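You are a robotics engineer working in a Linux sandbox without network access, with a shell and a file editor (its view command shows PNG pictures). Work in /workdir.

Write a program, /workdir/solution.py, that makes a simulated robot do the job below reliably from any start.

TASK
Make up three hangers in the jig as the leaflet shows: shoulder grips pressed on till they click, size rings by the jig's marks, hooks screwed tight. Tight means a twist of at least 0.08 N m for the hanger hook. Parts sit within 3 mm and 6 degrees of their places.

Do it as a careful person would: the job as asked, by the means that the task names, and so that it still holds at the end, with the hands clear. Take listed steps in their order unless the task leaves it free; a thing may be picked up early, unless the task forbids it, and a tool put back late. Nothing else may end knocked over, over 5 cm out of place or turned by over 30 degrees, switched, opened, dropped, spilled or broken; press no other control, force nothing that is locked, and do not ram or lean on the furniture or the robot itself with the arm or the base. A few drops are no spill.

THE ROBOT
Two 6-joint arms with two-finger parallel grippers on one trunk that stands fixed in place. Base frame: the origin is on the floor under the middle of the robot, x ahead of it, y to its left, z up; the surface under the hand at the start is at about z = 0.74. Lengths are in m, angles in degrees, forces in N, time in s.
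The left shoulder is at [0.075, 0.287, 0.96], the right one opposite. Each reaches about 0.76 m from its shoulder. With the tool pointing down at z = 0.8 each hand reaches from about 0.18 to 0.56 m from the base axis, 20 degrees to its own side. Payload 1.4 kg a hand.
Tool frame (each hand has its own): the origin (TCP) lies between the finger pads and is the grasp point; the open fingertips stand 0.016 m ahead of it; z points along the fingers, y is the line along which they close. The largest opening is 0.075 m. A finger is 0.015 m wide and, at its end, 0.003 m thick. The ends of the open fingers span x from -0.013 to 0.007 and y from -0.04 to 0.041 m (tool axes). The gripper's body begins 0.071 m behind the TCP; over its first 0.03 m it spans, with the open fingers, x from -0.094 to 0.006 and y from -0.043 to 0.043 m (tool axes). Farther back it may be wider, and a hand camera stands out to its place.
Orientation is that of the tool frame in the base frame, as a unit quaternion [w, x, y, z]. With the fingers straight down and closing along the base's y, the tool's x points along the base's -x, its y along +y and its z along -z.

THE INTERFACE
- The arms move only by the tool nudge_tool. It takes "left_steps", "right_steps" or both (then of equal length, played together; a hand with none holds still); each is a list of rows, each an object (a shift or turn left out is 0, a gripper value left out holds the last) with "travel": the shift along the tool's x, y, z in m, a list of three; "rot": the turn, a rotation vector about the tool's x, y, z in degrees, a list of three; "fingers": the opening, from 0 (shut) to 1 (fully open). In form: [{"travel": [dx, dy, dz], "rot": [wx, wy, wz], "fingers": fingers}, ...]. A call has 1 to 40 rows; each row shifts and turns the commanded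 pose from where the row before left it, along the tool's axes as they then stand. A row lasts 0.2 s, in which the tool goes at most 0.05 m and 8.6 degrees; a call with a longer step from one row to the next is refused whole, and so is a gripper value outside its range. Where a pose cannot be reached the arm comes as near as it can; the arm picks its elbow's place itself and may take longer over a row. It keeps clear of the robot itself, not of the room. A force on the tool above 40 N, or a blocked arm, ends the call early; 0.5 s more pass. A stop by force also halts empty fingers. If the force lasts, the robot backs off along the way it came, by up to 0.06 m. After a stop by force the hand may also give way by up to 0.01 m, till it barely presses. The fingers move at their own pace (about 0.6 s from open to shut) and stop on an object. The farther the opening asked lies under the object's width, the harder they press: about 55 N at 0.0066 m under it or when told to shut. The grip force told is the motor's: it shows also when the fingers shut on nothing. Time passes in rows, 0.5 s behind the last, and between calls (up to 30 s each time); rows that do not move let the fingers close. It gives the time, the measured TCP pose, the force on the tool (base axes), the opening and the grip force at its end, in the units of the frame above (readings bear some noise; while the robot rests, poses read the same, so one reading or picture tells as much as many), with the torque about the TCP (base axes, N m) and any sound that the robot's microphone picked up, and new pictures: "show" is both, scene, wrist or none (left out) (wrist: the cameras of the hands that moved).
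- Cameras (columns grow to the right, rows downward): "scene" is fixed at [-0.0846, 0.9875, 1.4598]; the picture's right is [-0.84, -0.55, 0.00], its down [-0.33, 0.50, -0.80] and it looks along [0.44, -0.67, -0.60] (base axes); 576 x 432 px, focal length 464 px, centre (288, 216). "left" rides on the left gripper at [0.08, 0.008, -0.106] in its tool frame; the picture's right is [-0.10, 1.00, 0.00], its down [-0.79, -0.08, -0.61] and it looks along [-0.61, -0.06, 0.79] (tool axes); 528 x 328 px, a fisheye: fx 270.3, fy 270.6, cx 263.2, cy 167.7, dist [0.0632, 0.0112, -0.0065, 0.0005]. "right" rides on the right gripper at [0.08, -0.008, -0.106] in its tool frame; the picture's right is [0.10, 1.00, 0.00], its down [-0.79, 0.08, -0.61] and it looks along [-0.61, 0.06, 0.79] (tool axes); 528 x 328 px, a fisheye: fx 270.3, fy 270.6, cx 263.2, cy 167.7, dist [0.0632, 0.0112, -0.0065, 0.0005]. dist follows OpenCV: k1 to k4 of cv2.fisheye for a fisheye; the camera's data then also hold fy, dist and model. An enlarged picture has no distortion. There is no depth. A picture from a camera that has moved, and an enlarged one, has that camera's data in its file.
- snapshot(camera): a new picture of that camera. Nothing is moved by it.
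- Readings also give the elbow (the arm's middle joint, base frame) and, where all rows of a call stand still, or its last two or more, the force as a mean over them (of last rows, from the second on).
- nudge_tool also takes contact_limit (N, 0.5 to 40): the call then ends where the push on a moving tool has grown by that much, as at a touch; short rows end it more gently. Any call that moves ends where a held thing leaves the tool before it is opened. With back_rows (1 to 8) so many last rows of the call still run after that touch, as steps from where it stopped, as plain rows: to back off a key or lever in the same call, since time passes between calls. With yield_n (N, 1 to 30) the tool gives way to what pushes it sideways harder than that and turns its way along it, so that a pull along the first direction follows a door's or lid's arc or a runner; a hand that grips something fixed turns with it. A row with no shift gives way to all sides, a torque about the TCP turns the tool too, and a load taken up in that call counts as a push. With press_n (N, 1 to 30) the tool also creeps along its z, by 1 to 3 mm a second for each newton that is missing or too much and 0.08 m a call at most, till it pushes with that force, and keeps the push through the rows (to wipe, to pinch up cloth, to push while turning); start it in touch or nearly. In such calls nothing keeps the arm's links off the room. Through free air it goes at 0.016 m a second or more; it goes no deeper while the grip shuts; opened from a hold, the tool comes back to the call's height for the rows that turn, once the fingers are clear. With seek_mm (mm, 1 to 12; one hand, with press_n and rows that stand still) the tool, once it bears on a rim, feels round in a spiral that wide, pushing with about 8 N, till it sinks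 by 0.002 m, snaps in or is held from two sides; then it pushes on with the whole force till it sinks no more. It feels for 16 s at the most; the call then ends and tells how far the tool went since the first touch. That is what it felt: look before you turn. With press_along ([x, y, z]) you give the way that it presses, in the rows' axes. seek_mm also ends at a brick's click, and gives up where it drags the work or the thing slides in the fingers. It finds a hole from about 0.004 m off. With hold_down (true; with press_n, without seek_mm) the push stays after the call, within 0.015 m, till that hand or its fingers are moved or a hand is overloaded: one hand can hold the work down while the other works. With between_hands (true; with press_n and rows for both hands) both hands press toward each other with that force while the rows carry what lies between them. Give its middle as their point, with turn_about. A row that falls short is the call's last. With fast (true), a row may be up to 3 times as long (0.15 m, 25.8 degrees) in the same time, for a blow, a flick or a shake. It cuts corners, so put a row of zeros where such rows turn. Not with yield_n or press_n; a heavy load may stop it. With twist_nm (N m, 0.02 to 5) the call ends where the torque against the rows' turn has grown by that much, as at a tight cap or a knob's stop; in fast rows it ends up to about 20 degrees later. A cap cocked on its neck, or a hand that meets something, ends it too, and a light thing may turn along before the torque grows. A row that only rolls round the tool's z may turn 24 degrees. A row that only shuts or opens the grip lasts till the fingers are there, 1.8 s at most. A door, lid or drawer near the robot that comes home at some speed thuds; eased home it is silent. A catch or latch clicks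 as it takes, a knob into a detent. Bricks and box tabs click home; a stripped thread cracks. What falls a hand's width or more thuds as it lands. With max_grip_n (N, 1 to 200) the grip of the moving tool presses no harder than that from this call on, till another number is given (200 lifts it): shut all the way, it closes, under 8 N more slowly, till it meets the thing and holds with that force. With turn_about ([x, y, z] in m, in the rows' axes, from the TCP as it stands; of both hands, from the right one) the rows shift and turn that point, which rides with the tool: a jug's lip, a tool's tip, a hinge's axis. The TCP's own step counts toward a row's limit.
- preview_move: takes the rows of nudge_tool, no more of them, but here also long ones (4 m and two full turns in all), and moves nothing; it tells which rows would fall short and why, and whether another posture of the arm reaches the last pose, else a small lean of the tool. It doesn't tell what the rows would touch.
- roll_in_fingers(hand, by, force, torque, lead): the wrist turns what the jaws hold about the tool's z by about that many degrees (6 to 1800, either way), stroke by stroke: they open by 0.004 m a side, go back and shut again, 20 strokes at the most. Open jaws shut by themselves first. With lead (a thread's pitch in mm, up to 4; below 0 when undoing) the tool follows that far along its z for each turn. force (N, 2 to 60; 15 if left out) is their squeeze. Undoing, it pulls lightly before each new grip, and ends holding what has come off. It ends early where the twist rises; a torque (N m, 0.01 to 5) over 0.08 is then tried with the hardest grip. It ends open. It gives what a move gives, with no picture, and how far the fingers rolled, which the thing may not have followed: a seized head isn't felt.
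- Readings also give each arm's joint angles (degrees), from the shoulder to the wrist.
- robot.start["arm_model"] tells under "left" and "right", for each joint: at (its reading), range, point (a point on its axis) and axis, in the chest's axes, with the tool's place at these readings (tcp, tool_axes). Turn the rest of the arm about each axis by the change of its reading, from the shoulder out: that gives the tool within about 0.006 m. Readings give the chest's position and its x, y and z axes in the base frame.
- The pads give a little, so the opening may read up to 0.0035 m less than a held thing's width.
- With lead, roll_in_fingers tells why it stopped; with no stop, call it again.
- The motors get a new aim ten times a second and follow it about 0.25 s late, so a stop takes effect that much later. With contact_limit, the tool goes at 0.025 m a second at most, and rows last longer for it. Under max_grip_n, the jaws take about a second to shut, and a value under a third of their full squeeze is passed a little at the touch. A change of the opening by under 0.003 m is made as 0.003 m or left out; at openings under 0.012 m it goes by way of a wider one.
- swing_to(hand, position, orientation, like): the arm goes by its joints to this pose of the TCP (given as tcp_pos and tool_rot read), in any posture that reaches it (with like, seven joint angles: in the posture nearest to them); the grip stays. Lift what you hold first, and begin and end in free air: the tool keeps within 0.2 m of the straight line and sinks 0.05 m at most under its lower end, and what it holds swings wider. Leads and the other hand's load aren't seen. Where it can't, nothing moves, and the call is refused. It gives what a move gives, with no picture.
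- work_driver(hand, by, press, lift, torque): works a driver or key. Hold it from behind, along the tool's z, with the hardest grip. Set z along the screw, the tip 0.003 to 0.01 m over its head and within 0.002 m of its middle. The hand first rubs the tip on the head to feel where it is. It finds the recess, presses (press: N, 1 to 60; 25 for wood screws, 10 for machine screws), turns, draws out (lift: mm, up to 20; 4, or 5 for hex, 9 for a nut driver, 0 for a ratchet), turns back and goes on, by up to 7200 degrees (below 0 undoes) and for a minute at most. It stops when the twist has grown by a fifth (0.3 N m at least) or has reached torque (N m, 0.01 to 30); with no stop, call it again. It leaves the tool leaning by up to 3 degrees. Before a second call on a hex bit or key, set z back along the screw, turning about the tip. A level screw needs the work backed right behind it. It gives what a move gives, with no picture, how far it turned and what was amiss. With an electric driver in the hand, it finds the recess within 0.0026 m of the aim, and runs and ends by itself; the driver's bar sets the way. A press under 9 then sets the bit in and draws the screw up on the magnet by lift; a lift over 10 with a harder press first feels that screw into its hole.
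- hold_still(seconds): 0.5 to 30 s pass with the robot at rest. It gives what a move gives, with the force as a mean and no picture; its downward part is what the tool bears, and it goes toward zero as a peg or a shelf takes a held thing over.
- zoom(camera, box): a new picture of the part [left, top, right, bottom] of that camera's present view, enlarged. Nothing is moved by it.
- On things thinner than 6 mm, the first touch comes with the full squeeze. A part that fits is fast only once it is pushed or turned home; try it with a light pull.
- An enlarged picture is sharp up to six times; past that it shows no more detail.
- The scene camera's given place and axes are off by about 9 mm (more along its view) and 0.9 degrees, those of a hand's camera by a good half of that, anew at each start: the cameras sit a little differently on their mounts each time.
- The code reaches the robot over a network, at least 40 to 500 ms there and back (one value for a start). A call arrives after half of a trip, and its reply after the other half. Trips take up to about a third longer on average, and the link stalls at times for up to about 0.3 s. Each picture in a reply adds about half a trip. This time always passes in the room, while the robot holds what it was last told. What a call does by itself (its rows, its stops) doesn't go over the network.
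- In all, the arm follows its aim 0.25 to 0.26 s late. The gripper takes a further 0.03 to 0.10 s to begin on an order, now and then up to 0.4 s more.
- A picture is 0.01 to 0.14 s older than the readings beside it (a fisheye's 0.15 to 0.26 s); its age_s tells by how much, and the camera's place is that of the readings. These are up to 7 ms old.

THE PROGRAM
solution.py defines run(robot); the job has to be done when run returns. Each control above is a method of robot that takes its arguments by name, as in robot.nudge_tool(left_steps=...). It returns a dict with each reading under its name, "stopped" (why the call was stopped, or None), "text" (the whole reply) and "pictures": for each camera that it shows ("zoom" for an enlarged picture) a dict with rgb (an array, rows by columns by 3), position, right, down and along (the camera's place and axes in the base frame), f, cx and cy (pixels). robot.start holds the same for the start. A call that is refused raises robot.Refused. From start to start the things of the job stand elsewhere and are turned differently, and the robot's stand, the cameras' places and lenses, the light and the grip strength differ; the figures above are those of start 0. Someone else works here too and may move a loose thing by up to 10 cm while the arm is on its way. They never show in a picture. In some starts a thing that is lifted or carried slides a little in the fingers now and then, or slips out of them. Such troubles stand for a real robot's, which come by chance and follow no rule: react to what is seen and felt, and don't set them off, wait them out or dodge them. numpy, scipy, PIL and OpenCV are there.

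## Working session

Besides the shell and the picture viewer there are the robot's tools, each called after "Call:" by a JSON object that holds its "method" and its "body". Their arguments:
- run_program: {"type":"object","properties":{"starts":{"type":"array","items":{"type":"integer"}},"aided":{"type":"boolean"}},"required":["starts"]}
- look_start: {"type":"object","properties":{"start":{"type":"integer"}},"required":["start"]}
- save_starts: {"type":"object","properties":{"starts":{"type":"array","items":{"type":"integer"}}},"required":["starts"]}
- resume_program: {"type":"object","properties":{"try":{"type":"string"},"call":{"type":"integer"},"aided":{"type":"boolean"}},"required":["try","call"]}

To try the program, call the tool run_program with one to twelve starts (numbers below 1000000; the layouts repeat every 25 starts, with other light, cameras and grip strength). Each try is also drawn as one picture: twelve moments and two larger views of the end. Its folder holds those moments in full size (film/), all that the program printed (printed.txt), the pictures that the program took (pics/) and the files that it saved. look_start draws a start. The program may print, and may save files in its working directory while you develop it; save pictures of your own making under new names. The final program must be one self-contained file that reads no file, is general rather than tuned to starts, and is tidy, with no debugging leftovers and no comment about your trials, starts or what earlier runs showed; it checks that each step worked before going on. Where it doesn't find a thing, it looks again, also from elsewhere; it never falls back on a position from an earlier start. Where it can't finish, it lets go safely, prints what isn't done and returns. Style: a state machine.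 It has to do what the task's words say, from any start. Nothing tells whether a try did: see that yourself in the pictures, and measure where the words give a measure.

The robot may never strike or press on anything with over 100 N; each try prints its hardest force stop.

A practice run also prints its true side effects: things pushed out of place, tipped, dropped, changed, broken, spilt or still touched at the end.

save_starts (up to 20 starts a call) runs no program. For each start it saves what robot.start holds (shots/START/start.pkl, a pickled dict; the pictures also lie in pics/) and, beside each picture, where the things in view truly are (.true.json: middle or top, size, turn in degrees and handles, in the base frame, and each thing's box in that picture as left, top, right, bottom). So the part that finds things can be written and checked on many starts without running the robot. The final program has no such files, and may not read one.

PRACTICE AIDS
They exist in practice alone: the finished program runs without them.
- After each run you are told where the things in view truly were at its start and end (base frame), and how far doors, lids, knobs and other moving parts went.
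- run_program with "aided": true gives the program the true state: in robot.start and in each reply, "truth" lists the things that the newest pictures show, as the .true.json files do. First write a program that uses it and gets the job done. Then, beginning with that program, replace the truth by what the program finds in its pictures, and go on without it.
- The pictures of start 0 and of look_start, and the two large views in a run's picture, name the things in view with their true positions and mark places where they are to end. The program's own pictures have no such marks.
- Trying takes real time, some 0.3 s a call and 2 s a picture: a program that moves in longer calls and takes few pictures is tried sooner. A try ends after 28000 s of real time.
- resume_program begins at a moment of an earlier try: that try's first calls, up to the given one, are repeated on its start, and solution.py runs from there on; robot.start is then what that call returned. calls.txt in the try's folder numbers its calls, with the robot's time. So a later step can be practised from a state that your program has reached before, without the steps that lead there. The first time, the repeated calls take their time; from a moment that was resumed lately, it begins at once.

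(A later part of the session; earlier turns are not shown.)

Call:
{"method": "run_program", "body": {"starts": [23,48,73,98,123,148], "aided": true}}

```text
start 23: the program ran to its end; ended at 626 s after 343 calls; force stops 0; side effects: none; picture: runs/055_start23/film.png
truly, at the start (base frame, m): hanger bar middle [0.386, 0.494, 0.746], turned -179.0 degrees; red size ring middle [0.268, -0.211, 0.747], turned 153.0 degrees; hanger bar middle [0.37, 0.615, 0.746], turned -179.0 degrees; green size ring middle [0.207, -0.157, 0.747], turned 101.0 degrees; hanger bar middle [0.37, -0.056, 0.746], turned 1.0 degrees; yellow size ring middle [0.386, -0.295, 0.747], turned 69.0 degrees; hanger hook middle [0.616, -0.216, 0.794], turned -101.0 degrees; shoulder grip middle [0.206, 0.3, 0.748], turned -173.0 degrees; shoulder grip middle [0.25, 0.362, 0.748], turned -74.0 degrees; hanger hook middle [0.548, -0.203, 0.794], turned -101.0 degrees; shoulder grip middle [0.238, 0.246, 0.748], turned 62.0 degrees; shoulder grip middle [0.21, 0.165, 0.748], turned 153.0 degrees; hanger hook middle [0.479, -0.19, 0.794], turned -101.0 degrees; shoulder grip middle [0.264, 0.155, 0.748], turned 88.0 degrees; shoulder grip middle [0.226, 0.103, 0.748], turned 84.0 degrees; hook holder middle [0.548, -0.203, 0.751], turned -101.0 degrees
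truly, at the end (base frame, m): hanger bar middle [0.386, 0.494, 0.746], turned -179.0 degrees; red size ring middle [0.304, -0.172, 0.747], turned 162.0 degrees; hanger bar middle [0.37, 0.615, 0.746], turned -179.0 degrees; green size ring middle [0.335, -0.29, 0.747], turned -35.0 degrees; hanger bar middle [0.37, -0.056, 0.746], turned 1.0 degrees; yellow size ring middle [0.386, -0.295, 0.747], turned 69.0 degrees; hanger hook middle [0.616, -0.216, 0.794], turned -101.0 degrees; shoulder grip middle [0.244, 0.641, 0.748], turned 59.0 degrees; shoulder grip middle [0.242, 0.249, 0.748], turned -105.0 degrees; hanger hook middle [0.548, -0.203, 0.794], turned -101.0 degrees; shoulder grip middle [0.546, 0.068, 0.748], turned -48.0 degrees; shoulder grip middle [0.21, 0.165, 0.748], turned 153.0 degrees; hanger hook middle [0.479, -0.19, 0.794], turned -101.0 degrees; shoulder grip middle [0.264, 0.155, 0.748], turned 88.0 degrees; shoulder grip middle [0.274, -0.349, 0.748], turned 46.0 degrees; hook holder middle [0.548, -0.203, 0.751], turned -101.0 degrees
calls 343 cpu 76 done 0 MB 154

start 48: the program ran to its end; ended at 475 s after 340 calls; force stops 0; side effects: none; picture: runs/055_start48/film.png
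truly, at the start (base frame, m): hanger bar middle [0.386, 0.494, 0.746], turned -179.0 degrees; red size ring middle [0.268, -0.211, 0.747], turned 153.0 degrees; hanger bar middle [0.37, 0.615, 0.746], turned -179.0 degrees; green size ring middle [0.207, -0.157, 0.747], turned 101.0 degrees; hanger bar middle [0.37, -0.056, 0.746], turned 1.0 degrees; yellow size ring middle [0.386, -0.295, 0.747], turned 69.0 degrees; hanger hook middle [0.616, -0.216, 0.794], turned -101.0 degrees; shoulder grip middle [0.206, 0.3, 0.748], turned -173.0 degrees; shoulder grip middle [0.25, 0.362, 0.748], turned -74.0 degrees; hanger hook middle [0.548, -0.203, 0.794], turned -101.0 degrees; shoulder grip middle [0.238, 0.246, 0.748], turned 62.0 degrees; shoulder grip middle [0.21, 0.165, 0.748], turned 153.0 degrees; hanger hook middle [0.479, -0.19, 0.794], turned -101.0 degrees; shoulder grip middle [0.264, 0.155, 0.748], turned 88.0 degrees; shoulder grip middle [0.226, 0.103, 0.748], turned 84.0 degrees; scrap tray middle [0.37, -0.62, 0.755], turned -90.0 degrees
truly, at the end (base frame, m): hanger bar middle [0.386, 0.494, 0.746], turned -179.0 degrees; red size ring middle [0.334, -0.17, 0.747], turned 161.0 degrees; hanger bar middle [0.37, 0.615, 0.746], turned -179.0 degrees; green size ring middle [0.276, -0.321, 0.747], turned -5.0 degrees; hanger bar middle [0.37, -0.056, 0.746], turned 1.0 degrees; yellow size ring middle [0.386, -0.295, 0.747], turned 69.0 degrees; hanger hook middle [0.616, -0.216, 0.794], turned -101.0 degrees; shoulder grip middle [0.243, 0.671, 0.748], turned 45.0 degrees; shoulder grip middle [0.335, 0.551, 0.748], turned 15.0 degrees; hanger hook middle [0.548, -0.203, 0.794], turned -101.0 degrees; shoulder grip middle [0.244, -0.109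, 0.748], turned 180.0 degrees; shoulder grip middle [0.186, 0.249, 0.748], turned 135.0 degrees; hanger hook middle [0.479, -0.19, 0.794], turned -101.0 degrees; shoulder grip middle [0.264, 0.155, 0.748], turned 88.0 degrees; shoulder grip middle [0.333, -0.262, 0.748], turned 45.0 degrees; hook holder middle [0.548, -0.203, 0.751], turned -101.0 degrees
calls 340 cpu 71 done 0 MB 155

start 73: the program ran to its end; ended at 540 s after 318 calls; force stops 0; side effects: none; picture: runs/055_start73/film.png
truly, at the start (base frame, m): hanger bar middle [0.386, 0.494, 0.746], turned -179.0 degrees; red size ring middle [0.268, -0.211, 0.747], turned 153.0 degrees; hanger bar middle [0.37, 0.615, 0.746], turned -179.0 degrees; green size ring middle [0.207, -0.157, 0.747], turned 101.0 degrees; hanger bar middle [0.37, -0.056, 0.746], turned 1.0 degrees; yellow size ring middle [0.386, -0.295, 0.747], turned 69.0 degrees; hanger hook middle [0.616, -0.216, 0.794], turned -101.0 degrees; shoulder grip middle [0.206, 0.3, 0.748], turned -173.0 degrees; shoulder grip middle [0.25, 0.362, 0.748], turned -74.0 degrees; hanger hook middle [0.548, -0.203, 0.794], turned -101.0 degrees; shoulder grip middle [0.238, 0.246, 0.748], turned 62.0 degrees; shoulder grip middle [0.21, 0.165, 0.748], turned 153.0 degrees; hanger hook middle [0.479, -0.19, 0.794], turned -101.0 degrees; shoulder grip middle [0.264, 0.155, 0.748], turned 88.0 degrees; shoulder grip middle [0.226, 0.103, 0.748], turned 84.0 degrees; scrap tray middle [0.37, -0.62, 0.755], turned -90.0 degrees
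truly, at the end (base frame, m): hanger bar middle [0.386, 0.494, 0.746], turned -179.0 degrees; red size ring middle [0.334, -0.232, 0.747], turned -169.0 degrees; hanger bar middle [0.37, 0.615, 0.746], turned -179.0 degrees; green size ring middle [0.197, -0.223, 0.747], turned 100.0 degrees; hanger bar middle [0.37, -0.056, 0.746], turned 1.0 degrees; yellow size ring middle [0.386, -0.295, 0.747], turned 69.0 degrees; hanger hook middle [0.616, -0.216, 0.794], turned -101.0 degrees; shoulder grip middle [0.154, 0.297, 0.75], turned 147.0 degrees; shoulder grip middle [0.336, 0.549, 0.748], turned 30.0 degrees; hanger hook middle [0.548, -0.203, 0.794], turned -101.0 degrees; shoulder grip middle [0.237, 0.247, 0.748], turned 60.0 degrees; shoulder grip middle [0.21, 0.165, 0.748], turned 153.0 degrees; hanger hook middle [0.479, -0.19, 0.794], turned -101.0 degrees; shoulder grip middle [0.264, 0.155, 0.748], turned 88.0 degrees; shoulder grip middle [0.425, -0.322, 0.748], turned 49.0 degrees; hook holder middle [0.548, -0.203, 0.751], turned -101.0 degrees
calls 316 cpu 73 done 0 MB 154

start 98: the program ran to its end; ended at 568 s after 344 calls; force stops 0; side effects: none; picture: runs/055_start98/film.png
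truly, at the start (base frame, m): hanger bar middle [0.386, 0.494, 0.746], turned -179.0 degrees; red size ring middle [0.268, -0.211, 0.747], turned 153.0 degrees; hanger bar middle [0.37, 0.615, 0.746], turned -179.0 degrees; green size ring middle [0.207, -0.157, 0.747], turned 101.0 degrees; hanger bar middle [0.37, -0.056, 0.746], turned 1.0 degrees; yellow size ring middle [0.386, -0.295, 0.747], turned 69.0 degrees; hanger hook middle [0.616, -0.216, 0.794], turned -101.0 degrees; shoulder grip middle [0.206, 0.3, 0.748], turned -173.0 degrees; shoulder grip middle [0.25, 0.362, 0.748], turned -74.0 degrees; hanger hook middle [0.548, -0.203, 0.794], turned -101.0 degrees; shoulder grip middle [0.238, 0.246, 0.748], turned 62.0 degrees; shoulder grip middle [0.21, 0.165, 0.748], turned 153.0 degrees; hanger hook middle [0.479, -0.19, 0.794], turned -101.0 degrees; shoulder grip middle [0.264, 0.155, 0.748], turned 88.0 degrees; shoulder grip middle [0.226, 0.103, 0.748], turned 84.0 degrees; hook holder middle [0.548, -0.203, 0.751], turned -101.0 degrees
truly, at the end (base frame, m): hanger bar middle [0.386, 0.494, 0.746], turned -179.0 degrees; red size ring middle [0.365, -0.204, 0.747], turned -156.0 degrees; hanger bar middle [0.37, 0.615, 0.746], turned -179.0 degrees; green size ring middle [0.274, -0.142, 0.747], turned 99.0 degrees; hanger bar middle [0.37, -0.056, 0.746], turned 1.0 degrees; yellow size ring middle [0.386, -0.295, 0.747], turned 69.0 degrees; hanger hook middle [0.616, -0.216, 0.794], turned -101.0 degrees; shoulder grip middle [0.305, 0.668, 0.748], turned 45.0 degrees; shoulder grip middle [0.242, 0.102, 0.748], turned -151.0 degrees; hanger hook middle [0.548, -0.203, 0.794], turned -101.0 degrees; shoulder grip middle [0.544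, 0.156, 0.748], turned -120.0 degrees; shoulder grip middle [0.186, 0.145, 0.748], turned 153.0 degrees; hanger hook middle [0.479, -0.19, 0.794], turned -101.0 degrees; shoulder grip middle [0.264, 0.155, 0.748], turned 88.0 degrees; shoulder grip middle [0.515, -0.29, 0.748], turned 30.0 degrees; hook holder middle [0.548, -0.203, 0.751], turned -101.0 degrees
calls 344 cpu 80 done 0 MB 155

start 123: the program ran to its end; ended at 504 s after 352 calls; force stops 0; side effects: none; picture: runs/055_start123/film.png
truly, at the start (base frame, m): hanger bar middle [0.386, 0.494, 0.746], turned -179.0 degrees; red size ring middle [0.268, -0.211, 0.747], turned 153.0 degrees; hanger bar middle [0.37, 0.615, 0.746], turned -179.0 degrees; green size ring middle [0.207, -0.157, 0.747], turned 101.0 degrees; hanger bar middle [0.37, -0.056, 0.746], turned 1.0 degrees; yellow size ring middle [0.386, -0.295, 0.747], turned 69.0 degrees; hanger hook middle [0.616, -0.216, 0.794], turned -101.0 degrees; shoulder grip middle [0.206, 0.3, 0.748], turned -173.0 degrees; shoulder grip middle [0.25, 0.362, 0.748], turned -74.0 degrees; hanger hook middle [0.548, -0.203, 0.794], turned -101.0 degrees; shoulder grip middle [0.238, 0.246, 0.748], turned 62.0 degrees; shoulder grip middle [0.21, 0.165, 0.748], turned 153.0 degrees; hanger hook middle [0.479, -0.19, 0.794], turned -101.0 degrees; shoulder grip middle [0.264, 0.155, 0.748], turned 88.0 degrees; shoulder grip middle [0.226, 0.103, 0.748], turned 84.0 degrees; hook holder middle [0.548, -0.203, 0.751], turned -101.0 degrees
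truly, at the end (base frame, m): hanger bar middle [0.386, 0.494, 0.746], turned -179.0 degrees; red size ring middle [0.452, -0.293, 0.747], turned 115.0 degrees; hanger bar middle [0.37, 0.615, 0.746], turned -179.0 degrees; green size ring middle [0.215, -0.082, 0.747], turned 101.0 degrees; hanger bar middle [0.37, -0.056, 0.746], turned 1.0 degrees; yellow size ring middle [0.386, -0.295, 0.747], turned 69.0 degrees; hanger hook middle [0.616, -0.216, 0.794], turned -101.0 degrees; shoulder grip middle [0.244, 0.637, 0.748], turned 30.0 degrees; shoulder grip middle [0.246, 0.37, 0.748], turned 15.0 degrees; hanger hook middle [0.548, -0.203, 0.794], turned -101.0 degrees; shoulder grip middle [0.427, 0.727, 0.748], turned -14.0 degrees; shoulder grip middle [0.245, 0.041, 0.748], turned 120.0 degrees; hanger hook middle [0.479, -0.19, 0.794], turned -101.0 degrees; shoulder grip middle [0.264, 0.155, 0.748], turned 88.0 degrees; shoulder grip middle [0.335, -0.261, 0.748], turned 62.0 degrees; hook holder middle [0.548, -0.203, 0.751], turned -101.0 degrees
calls 351 cpu 88 done 0 MB 154

start 148: the program ran to its end; ended at 483 s after 361 calls; force stops 0; side effects: none; picture: runs/055_start148/film.png
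truly, at the start (base frame, m): hanger bar middle [0.386, 0.494, 0.746], turned -179.0 degrees; red size ring middle [0.268, -0.211, 0.747], turned 153.0 degrees; hanger bar middle [0.37, 0.615, 0.746], turned -179.0 degrees; green size ring middle [0.207, -0.157, 0.747], turned 101.0 degrees; hanger bar middle [0.37, -0.056, 0.746], turned 1.0 degrees; yellow size ring middle [0.386, -0.295, 0.747], turned 69.0 degrees; hanger hook middle [0.616, -0.216, 0.794], turned -101.0 degrees; shoulder grip middle [0.206, 0.3, 0.748], turned -173.0 degrees; shoulder grip middle [0.25, 0.362, 0.748], turned -74.0 degrees; hanger hook middle [0.548, -0.203, 0.794], turned -101.0 degrees; shoulder grip middle [0.238, 0.246, 0.748], turned 62.0 degrees; shoulder grip middle [0.21, 0.165, 0.748], turned 153.0 degrees; hanger hook middle [0.479, -0.19, 0.794], turned -101.0 degrees; shoulder grip middle [0.264, 0.155, 0.748], turned 88.0 degrees; shoulder grip middle [0.226, 0.103, 0.748], turned 84.0 degrees; hook holder middle [0.548, -0.203, 0.751], turned -101.0 degrees
truly, at the end (base frame, m): hanger bar middle [0.386, 0.494, 0.746], turned -179.0 degrees; red size ring middle [0.395, -0.199, 0.747], turned -123.0 degrees; hanger bar middle [0.37, 0.615, 0.746], turned -179.0 degrees; green size ring middle [0.396, -0.352, 0.747], turned -51.0 degrees; hanger bar middle [0.37, -0.056, 0.746], turned 1.0 degrees; yellow size ring middle [0.386, -0.295, 0.747], turned 69.0 degrees; hanger hook middle [0.616, -0.216, 0.794], turned -101.0 degrees; shoulder grip middle [0.333, 0.699, 0.748], turned 44.0 degrees; shoulder grip middle [0.244, 0.701, 0.748], turned 60.0 degrees; hanger hook middle [0.548, -0.203, 0.794], turned -101.0 degrees; shoulder grip middle [0.273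, -0.111, 0.748], turned -165.0 degrees; shoulder grip middle [0.245, 0.039, 0.748], turned 120.0 degrees; hanger hook middle [0.479, -0.19, 0.794], turned -101.0 degrees; shoulder grip middle [0.264, 0.155, 0.748], turned 88.0 degrees; shoulder grip middle [0.33, -0.203, 0.748], turned 45.0 degrees; hook holder middle [0.548, -0.203, 0.751], turned -101.0 degrees
calls 360 cpu 72 done 0 MB 153
```

```bash
cd /workdir && cp dev/final_v9.py solution.py; for s in 23 48 73 98 123 148; do echo "== $s"; grep -E "NEAR|HOLD|gap|TEXT|STOPPED|BAD|!!" runs/055_start$s/log.txt | grep -v "^!! calls" | awk '/NEAR/{on=1} on' | cut -c1-190; done
```

```text
== 23
NEAR grip 0.179 0.326 0.748 left c1.4 w32 tilt 13 lean -9 q 21 18 148 29 96 -64 rooms 11.6 15.0 22.9 call 94
  gap 31.9 off 0.6 -0.4 0.3 -0.1 0.0 -0.0 q 22 18 148 29 96 -63
  HOLD 0.2 -0.3 -0.1 0.9 -0.2 -0.4
  o105 c120 l jig 0.00/0/0.00/0 BAD | 0.0 0.0 0.0 0.0 0.0 0.0
  o107 c124 l jig 0.00/0/0.00/0 BAD | 0.0 0.0 0.0 0.0 0.0 0.0
NEAR ok 0.227 0.662 0.748
NEAR grip 0.179 0.190 0.748 left c0.2 w32 tilt 8 lean 0 q 22 13 152 17 84 82 rooms 5.2 9.6 10.6 call 132
  TEXT 139 left hand out of reach, approached as far as the arm can: row 2 (row 2: the arm would meet the robot's body; short by 0.006 m and 0.0 degrees) | q 22 4 150 30 83 83
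NEAR trouble the left arm did not arrive
NEAR ring 0.169 -0.133 0.747 right c0.0 w20 tilt 9 lean 0 q 48 28 130 32 91 -11 rooms 8.1 8.5 30.0 call 145
  gap 18.2 off 1.2 0.3 0.1 0.1 0.6 -0.1 q 47 28 130 33 91 -10
  HOLD 0.2 0.5 -0.4 0.6 -0.3 0.0
  o115 c169 r jig 0.00/0/0.00/0 BAD | 0.0 0.0 0.0 0.0 0.0 0.0
  o117 c173 r jig 0.00/0/0.00/0 BAD | 0.0 0.0 0.0 0.0 0.0 0.0
NEAR ok 0.292 -0.271 0.747
NEAR grip 0.194 0.126 0.748 right c1.5 w32 tilt 19 lean 16 q 55 46 95 30 73 64 rooms 5.7 6.3 7.8 call 181
  gap 32.4 off 0.6 -1.1 -2.0 -0.1 0.2 0.2 q 55 46 95 30 72 64
  HOLD -1.7 -0.2 -1.6 0.3 -0.2 0.3
  o124 c211 r jig 0.00/0/0.00/0 BAD | 0.0 0.0 0.0 0.0 0.0 0.0
  o126 c215 r jig 0.00/0/0.00/0 BAD | 0.0 0.0 0.0 0.0 0.0 0.0
NEAR ok 0.229 -0.328 0.748
NEAR grip 0.213 0.265 0.748 left c1.8 w20 tilt 29 lean 22 q 25 27 131 44 113 84 rooms 14.1 19.7 29.0 call 224
  gap 20.7 off 0.2 1.9 -0.1 -0.3 0.0 0.2 q 25 26 132 44 113 84
  HOLD 1.1 0.5 -1.8 3.9 -4.1 -0.0
NEAR ok 0.512 0.080 0.748
NEAR grip 0.224 0.387 0.748 left c1.3 w32 tilt 13 lean 9 q -12 28 129 35 100 3 rooms 6.7 20.8 28.7 call 268
  gap 31.9 off -0.7 -0.9 0.3 -0.0 -0.6 -0.2 q -11 28 130 34 100 5
  HOLD -1.2 -0.5 0.8 0.0 1.2 -0.1
NEAR ok 0.213 0.270 0.748
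NEAR ring 0.227 -0.188 0.747 right c1.5 w20 tilt 16 lean -16 q 28 29 127 34 103 31 rooms 5.5 15.7 30.0 call 306
  gap 18.9 off 0.8 -0.5 -0.4 0.2 0.5 -0.4 q 28 29 126 36 103 32
  o150 c328 r ring* 0.43/168/0.92/4 BAD | 0.3 0.0 -1.4 -1.0 -0.3 -0.1
  HOLD 1.8 -1.7 -2.1 -13.1 -1.7 0.1
NEAR ok 0.264 -0.151 0.747
== 48
NEAR grip 0.179 0.325 0.748 left c1.4 w32 tilt 13 lean -9 q 21 17 148 29 96 -64 rooms 11.2 13.2 23.3 call 100
  gap 31.9 off -0.2 -0.2 -0.3 -0.4 -0.2 0.1 q 22 17 148 29 96 -63
  HOLD -0.6 0.6 -0.4 -0.1 0.1 -1.3
  o105 c126 l jig 0.00/0/0.00/0 BAD | 0.0 0.0 0.0 0.0 0.0 0.0
  o107 c130 l jig 0.00/0/0.00/0 BAD | 0.0 0.0 0.0 0.0 0.0 0.0
NEAR ok 0.223 0.692 0.748
NEAR grip 0.179 0.190 0.748 left c0.2 w32 tilt 8 lean 0 q 22 13 152 18 84 82 rooms 5.0 10.6 10.7 call 138
  o110 c142 l grip 0.03/202/0.00/0 BAD | -0.2 -0.4 -0.1 -0.0 -0.1 1.9
NEAR trouble the grip is not where it was
NEAR ring 0.171 -0.133 0.747 right c0.0 w20 tilt 9 lean 0 q 47 28 130 32 91 -10 rooms 6.6 7.9 30.0 call 147
  gap 18.2 off -1.3 -0.2 -0.1 0.1 -0.7 -0.0 q 47 28 131 32 91 -9
  HOLD -1.0 -1.4 0.4 -0.4 0.2 -0.1
  o115 c170 r jig 0.00/0/0.00/0 BAD | 0.0 0.0 0.0 0.0 0.0 0.0
  o117 c174 r jig 0.00/0/0.00/0 BAD | 0.0 0.0 0.0 0.0 0.0 0.0
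NEAR ok 0.233 -0.299 0.747
NEAR grip 0.195 0.126 0.748 right c1.5 w32 tilt 19 lean 16 q 55 47 95 30 73 64 rooms 5.7 6.3 7.4 call 183
  gap 32.5 off -0.8 -1.5 -2.3 0.5 0.1 0.3 q 55 46 95 30 72 65
  HOLD -1.6 -0.1 -1.6 -0.0 0.1 0.5
  o126 c215 r jig 0.74/87/0.00/4 BAD | -0.4 -0.7 0.1 0.1 -0.2 0.0
NEAR ok 0.295 -0.239 0.748
NEAR grip 0.213 0.266 0.748 left c1.8 w20 tilt 24 lean -22 q 37 30 131 44 98 -84 rooms 12.7 13.1 13.5 call 223
  gap 21.0 off 1.4 -1.8 -0.5 0.6 0.2 -0.0 q 37 30 132 44 98 -84
  HOLD 0.3 0.8 -2.6 0.3 -0.8 -0.4
NEAR ok 0.207 -0.088 0.748
NEAR grip 0.223 0.386 0.748 left c1.3 w32 tilt 13 lean -9 q -22 29 128 36 85 -10 rooms 0.4 12.6 20.3 call 267
  gap 32.2 off 0.9 -0.5 0.3 -0.0 0.3 0.0 q -21 29 129 36 85 -9
  HOLD 0.9 0.5 -0.7 0.6 0.1 -0.5
  o142 c289 l jig 0.00/0/0.00/0 BAD | 0.0 0.0 0.0 0.0 0.0 0.0
  o144 c293 l jig 0.00/0/0.00/0 BAD | 0.0 0.0 0.0 0.0 0.0 0.0
NEAR ok 0.313 0.571 0.748
NEAR ring 0.230 -0.187 0.747 right c1.5 w20 tilt 16 lean 16 q 12 27 131 27 74 -8 rooms 19.7 24.6 28.7 call 302
  gap 19.6 off 0.3 0.7 0.2 0.1 -0.1 0.1 q 12 26 132 27 74 -7
  o150 c323 r ring* 0.38/182/0.95/4 BAD | 1.2 -0.1 0.1 1.6 -2.1 -0.6
  HOLD 1.6 3.0 -1.3 15.5 4.4 0.1
NEAR ok 0.296 -0.149 0.747
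== 73
NEAR grip 0.178 0.326 0.748 left c1.4 w32 tilt 13 lean -9 q 21 17 148 29 96 -63 rooms 10.9 13.9 23.4 call 106
  gap 31.7 off -0.2 0.2 0.5 -0.5 -0.2 0.1 q 22 17 149 28 96 -63
  HOLD 1.1 -0.5 1.6 0.8 0.1 -0.4
  TEXT 127 stopped in row 6 (left hand): the held thing left the tool; the commanded pose is now the measured one | q 22 9 147 39 96 -63
  STOPPED stopped in row 6 (left hand): the held thing left the tool; the commanded pose is now the measured one call 127 F -0.9 -0.8 -2.3
NEAR trouble the grip slipped out of the fingers
NEAR grip 0.180 0.190 0.748 left c0.2 w32 tilt 8 lean 0 q 22 13 151 18 84 83 rooms 4.1 4.9 10.1 call 133
  TEXT 144 left hand out of reach, approached as far as the arm can: row 2 (row 2: the arm would meet the robot's body; short by 0.004 m and 0.0 degrees) | q 23 9 150 25 84 84
  TEXT 149 left hand out of reach, approached as far as the arm can: row 1 (row 1: the arm would meet the robot's body; short by 0.007 m and 1.0 degrees) | q 23 8 150 27 84 84
NEAR trouble the left arm did not arrive
NEAR ring 0.173 -0.133 0.747 right c0.0 w20 tilt 9 lean 0 q 48 28 130 32 91 -13 rooms 6.3 9.4 30.0 call 154
  o110 c161 r ring 0.02/254/0.00/0 BAD | -2.1 -1.5 -0.0 -0.0 0.0 0.5
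NEAR trouble the ring is not where it was
NEAR grip 0.196 0.126 0.748 right c1.5 w32 tilt 19 lean 16 q 55 46 95 30 73 64 rooms 4.1 6.2 7.0 call 166
  gap 32.8 off 0.1 -1.8 -2.1 0.3 0.1 0.3 q 55 46 96 30 72 65
  HOLD -1.9 -0.2 -1.4 -0.2 -0.6 0.2
  o115 c196 r jig 0.00/0/0.00/0 BAD | 0.0 0.0 0.0 0.0 0.0 0.0
  o117 c200 r jig 0.00/0/0.00/0 BAD | 0.0 0.0 0.0 0.0 0.0 0.0
NEAR ok 0.389 -0.301 0.748
NEAR grip 0.209 0.270 0.748 left c1.8 w20 tilt 24 lean -22 q 37 30 132 43 98 -83 rooms 10.1 16.5 16.8 call 208
  gap 21.6 off 1.1 -2.2 -0.5 0.5 0.1 -0.0 q 38 30 132 43 98 -83
NEAR trouble the fingers did not get the grip
NEAR grip 0.222 0.386 0.748 left c1.3 w32 tilt 13 lean -9 q -22 29 129 36 85 -10 rooms 0.6 12.0 19.7 call 237
  gap 32.0 off 0.3 -0.2 -0.0 -0.0 -0.2 -0.3 q -21 29 129 35 85 -9
  HOLD 0.0 0.4 -0.4 0.7 0.4 -0.0
  o127 c261 l jig 0.00/0/0.00/0 BAD | 0.0 0.0 0.0 0.0 0.0 0.0
  o129 c265 l jig 0.00/0/0.00/0 BAD | 0.0 0.0 0.0 0.0 0.0 0.0
NEAR ok 0.312 0.571 0.748
NEAR ring 0.233 -0.188 0.747 right c1.5 w20 tilt 16 lean -16 q 29 29 127 33 103 30 rooms 5.1 12.5 30.0 call 273
  gap 18.7 off 1.7 -0.2 -0.3 0.1 0.3 -0.2 q 28 29 127 34 103 31
  o135 c300 r ring* 0.51/188/0.95/4 BAD | -0.1 0.6 0.2 -0.9 0.3 -0.1
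  HOLD 2.1 -0.8 -0.3 -10.2 -1.0 0.0
NEAR ok 0.298 -0.210 0.747
== 98
NEAR grip 0.179 0.325 0.748 left c1.4 w32 tilt 13 lean -9 q 22 18 148 29 97 -64 rooms 11.8 11.9 23.3 call 100
  gap 31.9 off 0.2 0.9 0.5 -0.1 -0.1 -0.2 q 22 18 148 28 96 -63
  HOLD 0.3 -0.5 0.0 0.8 -0.7 -1.2
  o129 c125 l jig 0.00/0/0.00/0 BAD | 0.0 0.0 0.0 0.0 0.0 0.0
  o131 c129 l jig 0.00/0/0.00/0 BAD | 0.0 0.0 0.0 0.0 0.0 0.0
NEAR ok 0.281 0.690 0.748
NEAR grip 0.180 0.191 0.748 left c0.2 w32 tilt 8 lean 0 q 21 13 151 18 83 82 rooms 5.7 10.4 11.3 call 137
  TEXT 142 left hand out of reach, approached as far as the arm can: row 1 (row 1: the arm would meet the robot's body; short by 0.005 m and 0.0 degrees) | q 21 5 149 30 83 82
NEAR trouble the left arm did not arrive
NEAR ring 0.172 -0.132 0.747 right c0.0 w20 tilt 9 lean 0 q 48 29 130 33 91 -10 rooms 6.3 8.0 30.0 call 148
  gap 18.3 off 0.2 -0.3 0.0 -0.1 0.0 0.1 q 48 28 130 33 91 -11
  HOLD 0.0 0.2 0.0 0.2 -0.3 -0.1
  o139 c171 r jig 0.00/0/0.00/0 BAD | 0.0 0.0 0.0 0.0 0.0 0.0
  o141 c175 r jig 0.00/0/0.00/0 BAD | 0.0 0.0 0.0 0.0 0.0 0.0
NEAR ok 0.238 -0.120 0.747
NEAR grip 0.195 0.127 0.748 right c1.5 w32 tilt 19 lean 16 q 55 47 95 30 72 64 rooms 5.2 6.6 7.4 call 183
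  gap 32.2 off -2.8 -0.3 -2.5 -0.1 -0.3 0.3 q 55 46 95 30 72 65
  HOLD -3.5 -0.2 -1.8 0.7 0.3 1.2
  o148 c211 r jig 0.00/0/0.00/0 BAD | 0.0 0.0 0.0 0.0 0.0 0.0
  o150 c215 r jig 0.00/0/0.00/0 BAD | 0.0 0.0 0.0 0.0 0.0 0.0
NEAR ok 0.477 -0.271 0.748
NEAR grip 0.213 0.269 0.748 left c1.8 w20 tilt 24 lean -22 q 37 30 131 43 99 -84 rooms 12.5 12.8 14.4 call 225
  gap 20.9 off 1.5 -1.1 -0.8 0.5 0.3 -0.1 q 37 30 132 44 99 -83
  HOLD 0.2 1.6 -2.6 0.1 -3.0 0.1
NEAR ok 0.514 0.175 0.748
NEAR grip 0.225 0.385 0.748 left c1.3 w32 tilt 13 lean 9 q -11 29 129 35 100 4 rooms 6.7 23.1 30.0 call 268
  gap 32.2 off 0.8 -0.6 1.0 -0.1 0.1 0.2 q -11 29 129 35 100 5
  HOLD 0.5 -0.7 1.0 -0.1 0.4 -0.2
NEAR ok 0.211 0.124 0.748
NEAR ring 0.232 -0.187 0.747 right c1.5 w20 tilt 16 lean -16 q 28 30 126 34 103 31 rooms 5.7 15.2 27.3 call 302
  gap 18.3 off 1.0 0.7 -0.6 -0.2 0.2 0.0 q 28 29 127 34 103 30
  o174 c329 r ring* 0.44/181/0.97/1 BAD | 0.4 0.3 -0.2 -0.3 0.4 -0.1
  HOLD 1.5 -1.0 -0.4 -12.3 -0.7 0.3
  o176 c332 r jig 0.74/33/0.00/3 BAD | 0.5 -1.0 -2.0 -0.2 0.0 -0.0
  o178 c336 r jig 0.00/0/0.00/0 BAD | 0.0 0.0 0.0 0.0 0.0 0.0
NEAR ok 0.328 -0.183 0.747
== 123
NEAR grip 0.179 0.322 0.748 left c1.4 w32 tilt 13 lean -9 q 22 18 148 29 96 -63 rooms 11.7 12.0 24.0 call 112
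  gap 31.9 off 0.2 -0.4 0.6 0.2 -0.0 -0.2 q 22 18 148 29 96 -63
  HOLD -0.1 -0.6 0.3 -0.1 0.3 -0.3
  o151 c136 l jig 0.00/0/0.00/0 BAD | 0.0 0.0 0.0 0.0 0.0 0.0
  o153 c140 l jig 0.00/0/0.00/0 BAD | 0.0 0.0 0.0 0.0 0.0 0.0
NEAR ok 0.224 0.660 0.748
NEAR grip 0.179 0.190 0.748 left c0.2 w32 tilt 8 lean 0 q 22 13 152 18 83 82 rooms 4.8 10.5 10.7 call 148
  gap 31.0 off 0.4 0.7 0.0 -0.2 -0.0 -0.0 q 23 13 151 18 83 83
  HOLD 0.5 0.2 -0.0 -0.0 0.2 0.0
NEAR ok 0.211 0.062 0.748
NEAR ring 0.169 -0.133 0.747 right c0.0 w20 tilt 9 lean 0 q 48 28 130 33 91 -12 rooms 7.3 9.6 30.0 call 182
  o165 c188 r ring 0.05/254/0.00/0 BAD | -0.3 0.5 -0.3 0.1 0.0 2.3
NEAR trouble the ring is not where it was
NEAR grip 0.194 0.125 0.748 right c1.5 w32 tilt 19 lean 16 q 55 47 95 30 73 65 rooms 5.3 6.2 6.9 call 193
  gap 32.3 off -1.5 -0.3 -2.1 0.1 -0.1 0.1 q 55 46 95 31 72 65
  HOLD -2.7 -0.1 -1.5 1.0 0.7 0.4
NEAR ok 0.295 -0.239 0.748
NEAR grip 0.212 0.267 0.748 left c1.8 w20 tilt 29 lean 22 q 25 27 131 44 113 83 rooms 14.1 18.3 30.0 call 233
  gap 20.5 off -0.1 1.0 0.2 0.2 -0.3 0.0 q 25 26 132 44 113 84
  o178 c257 l grip* 0.32/175/0.57/3 BAD | 0.0 -1.1 0.1 -0.4 0.3 -1.1
  HOLD 1.2 0.0 2.0 0.4 -16.3 -1.4
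NEAR ok 0.409 0.744 0.748
NEAR grip 0.225 0.384 0.748 left c1.3 w32 tilt 13 lean 9 q -11 29 129 36 100 4 rooms 7.6 23.2 30.0 call 274
  gap 31.9 off -0.6 0.1 -0.5 0.1 -0.3 -0.1 q -11 28 129 35 100 5
  HOLD -1.0 -0.2 -0.3 -0.1 0.4 -0.4
NEAR ok 0.220 0.390 0.748
NEAR ring 0.228 -0.188 0.747 right c1.5 w20 tilt 16 lean 16 q 12 26 132 27 74 -7 rooms 18.1 23.9 26.8 call 308
  gap 19.4 off -0.3 0.8 0.2 -0.4 -0.4 -0.0 q 11 26 132 27 73 -6
  o197 c335 r ring* 0.48/188/0.93/3 BAD | 1.3 0.3 -1.5 0.6 -0.8 -0.3
  HOLD 1.2 2.5 -2.5 11.4 3.4 0.0
  o199 c338 r jig 0.00/0/0.00/0 BAD | 0.0 0.0 0.0 0.0 0.0 0.0
  o201 c342 r jig 0.00/0/0.00/0 BAD | 0.0 0.0 0.0 0.0 0.0 0.0
NEAR ok 0.411 -0.274 0.747
== 148
NEAR grip 0.177 0.327 0.748 left c1.4 w32 tilt 13 lean -9 q 21 18 148 29 96 -64 rooms 11.2 14.5 23.6 call 100
  gap 31.9 off 0.2 0.8 -1.0 -0.2 -0.4 -0.4 q 22 17 148 29 96 -63
  HOLD 0.5 -0.3 -1.4 -0.3 -0.5 -0.7
  o97 c124 l jig 0.00/0/0.00/0 BAD | 0.0 0.0 0.0 0.0 0.0 0.0
  o99 c128 l jig 0.00/0/0.00/0 BAD | 0.0 0.0 0.0 0.0 0.0 0.0
NEAR ok 0.310 0.720 0.748
NEAR grip 0.179 0.189 0.748 left c0.2 w32 tilt 8 lean 0 q 22 13 151 18 84 83 rooms 5.2 10.7 11.4 call 136
  gap 31.1 off 0.1 0.3 -0.6 0.3 0.1 -0.1 q 23 13 151 18 83 84
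  HOLD 0.3 -0.1 -0.6 -0.3 0.0 -0.1
NEAR ok 0.214 0.060 0.748
NEAR ring 0.172 -0.133 0.747 right c0.0 w20 tilt 9 lean 0 q 48 28 130 32 91 -11 rooms 7.5 8.2 30.0 call 170
  gap 18.3 off 0.1 0.3 0.2 -0.1 -0.1 -0.0 q 48 28 130 32 91 -10
  HOLD -0.1 0.1 0.6 -0.0 -0.1 -0.0
  o115 c194 r jig 0.00/0/0.00/0 BAD | 0.0 0.0 0.0 0.0 0.0 0.0
  o117 c198 r jig 0.00/0/0.00/0 BAD | 0.0 0.0 0.0 0.0 0.0 0.0
NEAR ok 0.358 -0.332 0.747
NEAR grip 0.195 0.126 0.748 right c1.5 w32 tilt 19 lean 16 q 55 47 95 30 73 64 rooms 5.0 6.5 8.4 call 206
  gap 32.5 off -0.8 0.3 -1.5 0.1 0.3 0.2 q 55 47 94 31 72 64
  HOLD -1.9 -0.2 -1.3 0.8 0.2 0.3
NEAR ok 0.297 -0.180 0.748
NEAR grip 0.208 0.269 0.748 left c1.8 w20 tilt 24 lean -22 q 37 30 132 43 98 -83 rooms 10.5 16.2 16.6 call 246
  gap 21.0 off 0.4 -3.1 -0.4 0.6 0.1 0.2 q 38 29 132 44 98 -83
  o132 c273 l grip* 0.60/183/0.77/12 BAD | 0.5 1.8 -2.2 1.2 1.3 -0.2
  HOLD 1.0 -1.5 -2.7 -0.5 -6.3 -0.9
NEAR ok 0.240 -0.090 0.748
NEAR grip 0.222 0.386 0.748 left c1.3 w32 tilt 13 lean -9 q -22 29 128 36 85 -10 rooms 0.4 12.9 20.1 call 290
  gap 31.7 off -0.1 0.3 0.9 -0.0 -0.2 0.1 q -21 29 129 35 85 -9
  HOLD 0.1 0.3 1.2 -0.7 0.7 0.6
  o143 c314 l jig 0.00/0/0.00/0 BAD | 0.0 0.0 0.0 0.0 0.0 0.0
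  o145 c318 l jig 0.00/0/0.00/0 BAD | 0.0 0.0 0.0 0.0 0.0 0.0
NEAR ok 0.221 0.723 0.748
NEAR ring 0.232 -0.188 0.747 right c1.5 w20 tilt 16 lean -16 q 28 29 127 34 103 31 rooms 6.3 13.0 23.3 call 326
  gap 18.7 off 0.7 -0.1 0.2 -0.0 -0.0 0.0 q 28 28 127 35 103 32
  o151 c345 r ring* 0.47/178/0.95/4 BAD | 1.0 0.1 -1.3 -0.9 -0.2 -0.1
  HOLD 1.9 -1.2 -1.2 -12.1 -0.5 -0.1
  o153 c348 r jig 0.00/0/0.00/0 BAD | 0.0 0.0 0.0 0.0 0.0 0.0
  o155 c352 r jig 0.00/0/0.00/0 BAD | 0.0 0.0 0.0 0.0 0.0 0.0
NEAR ok 0.359 -0.178 0.747
```

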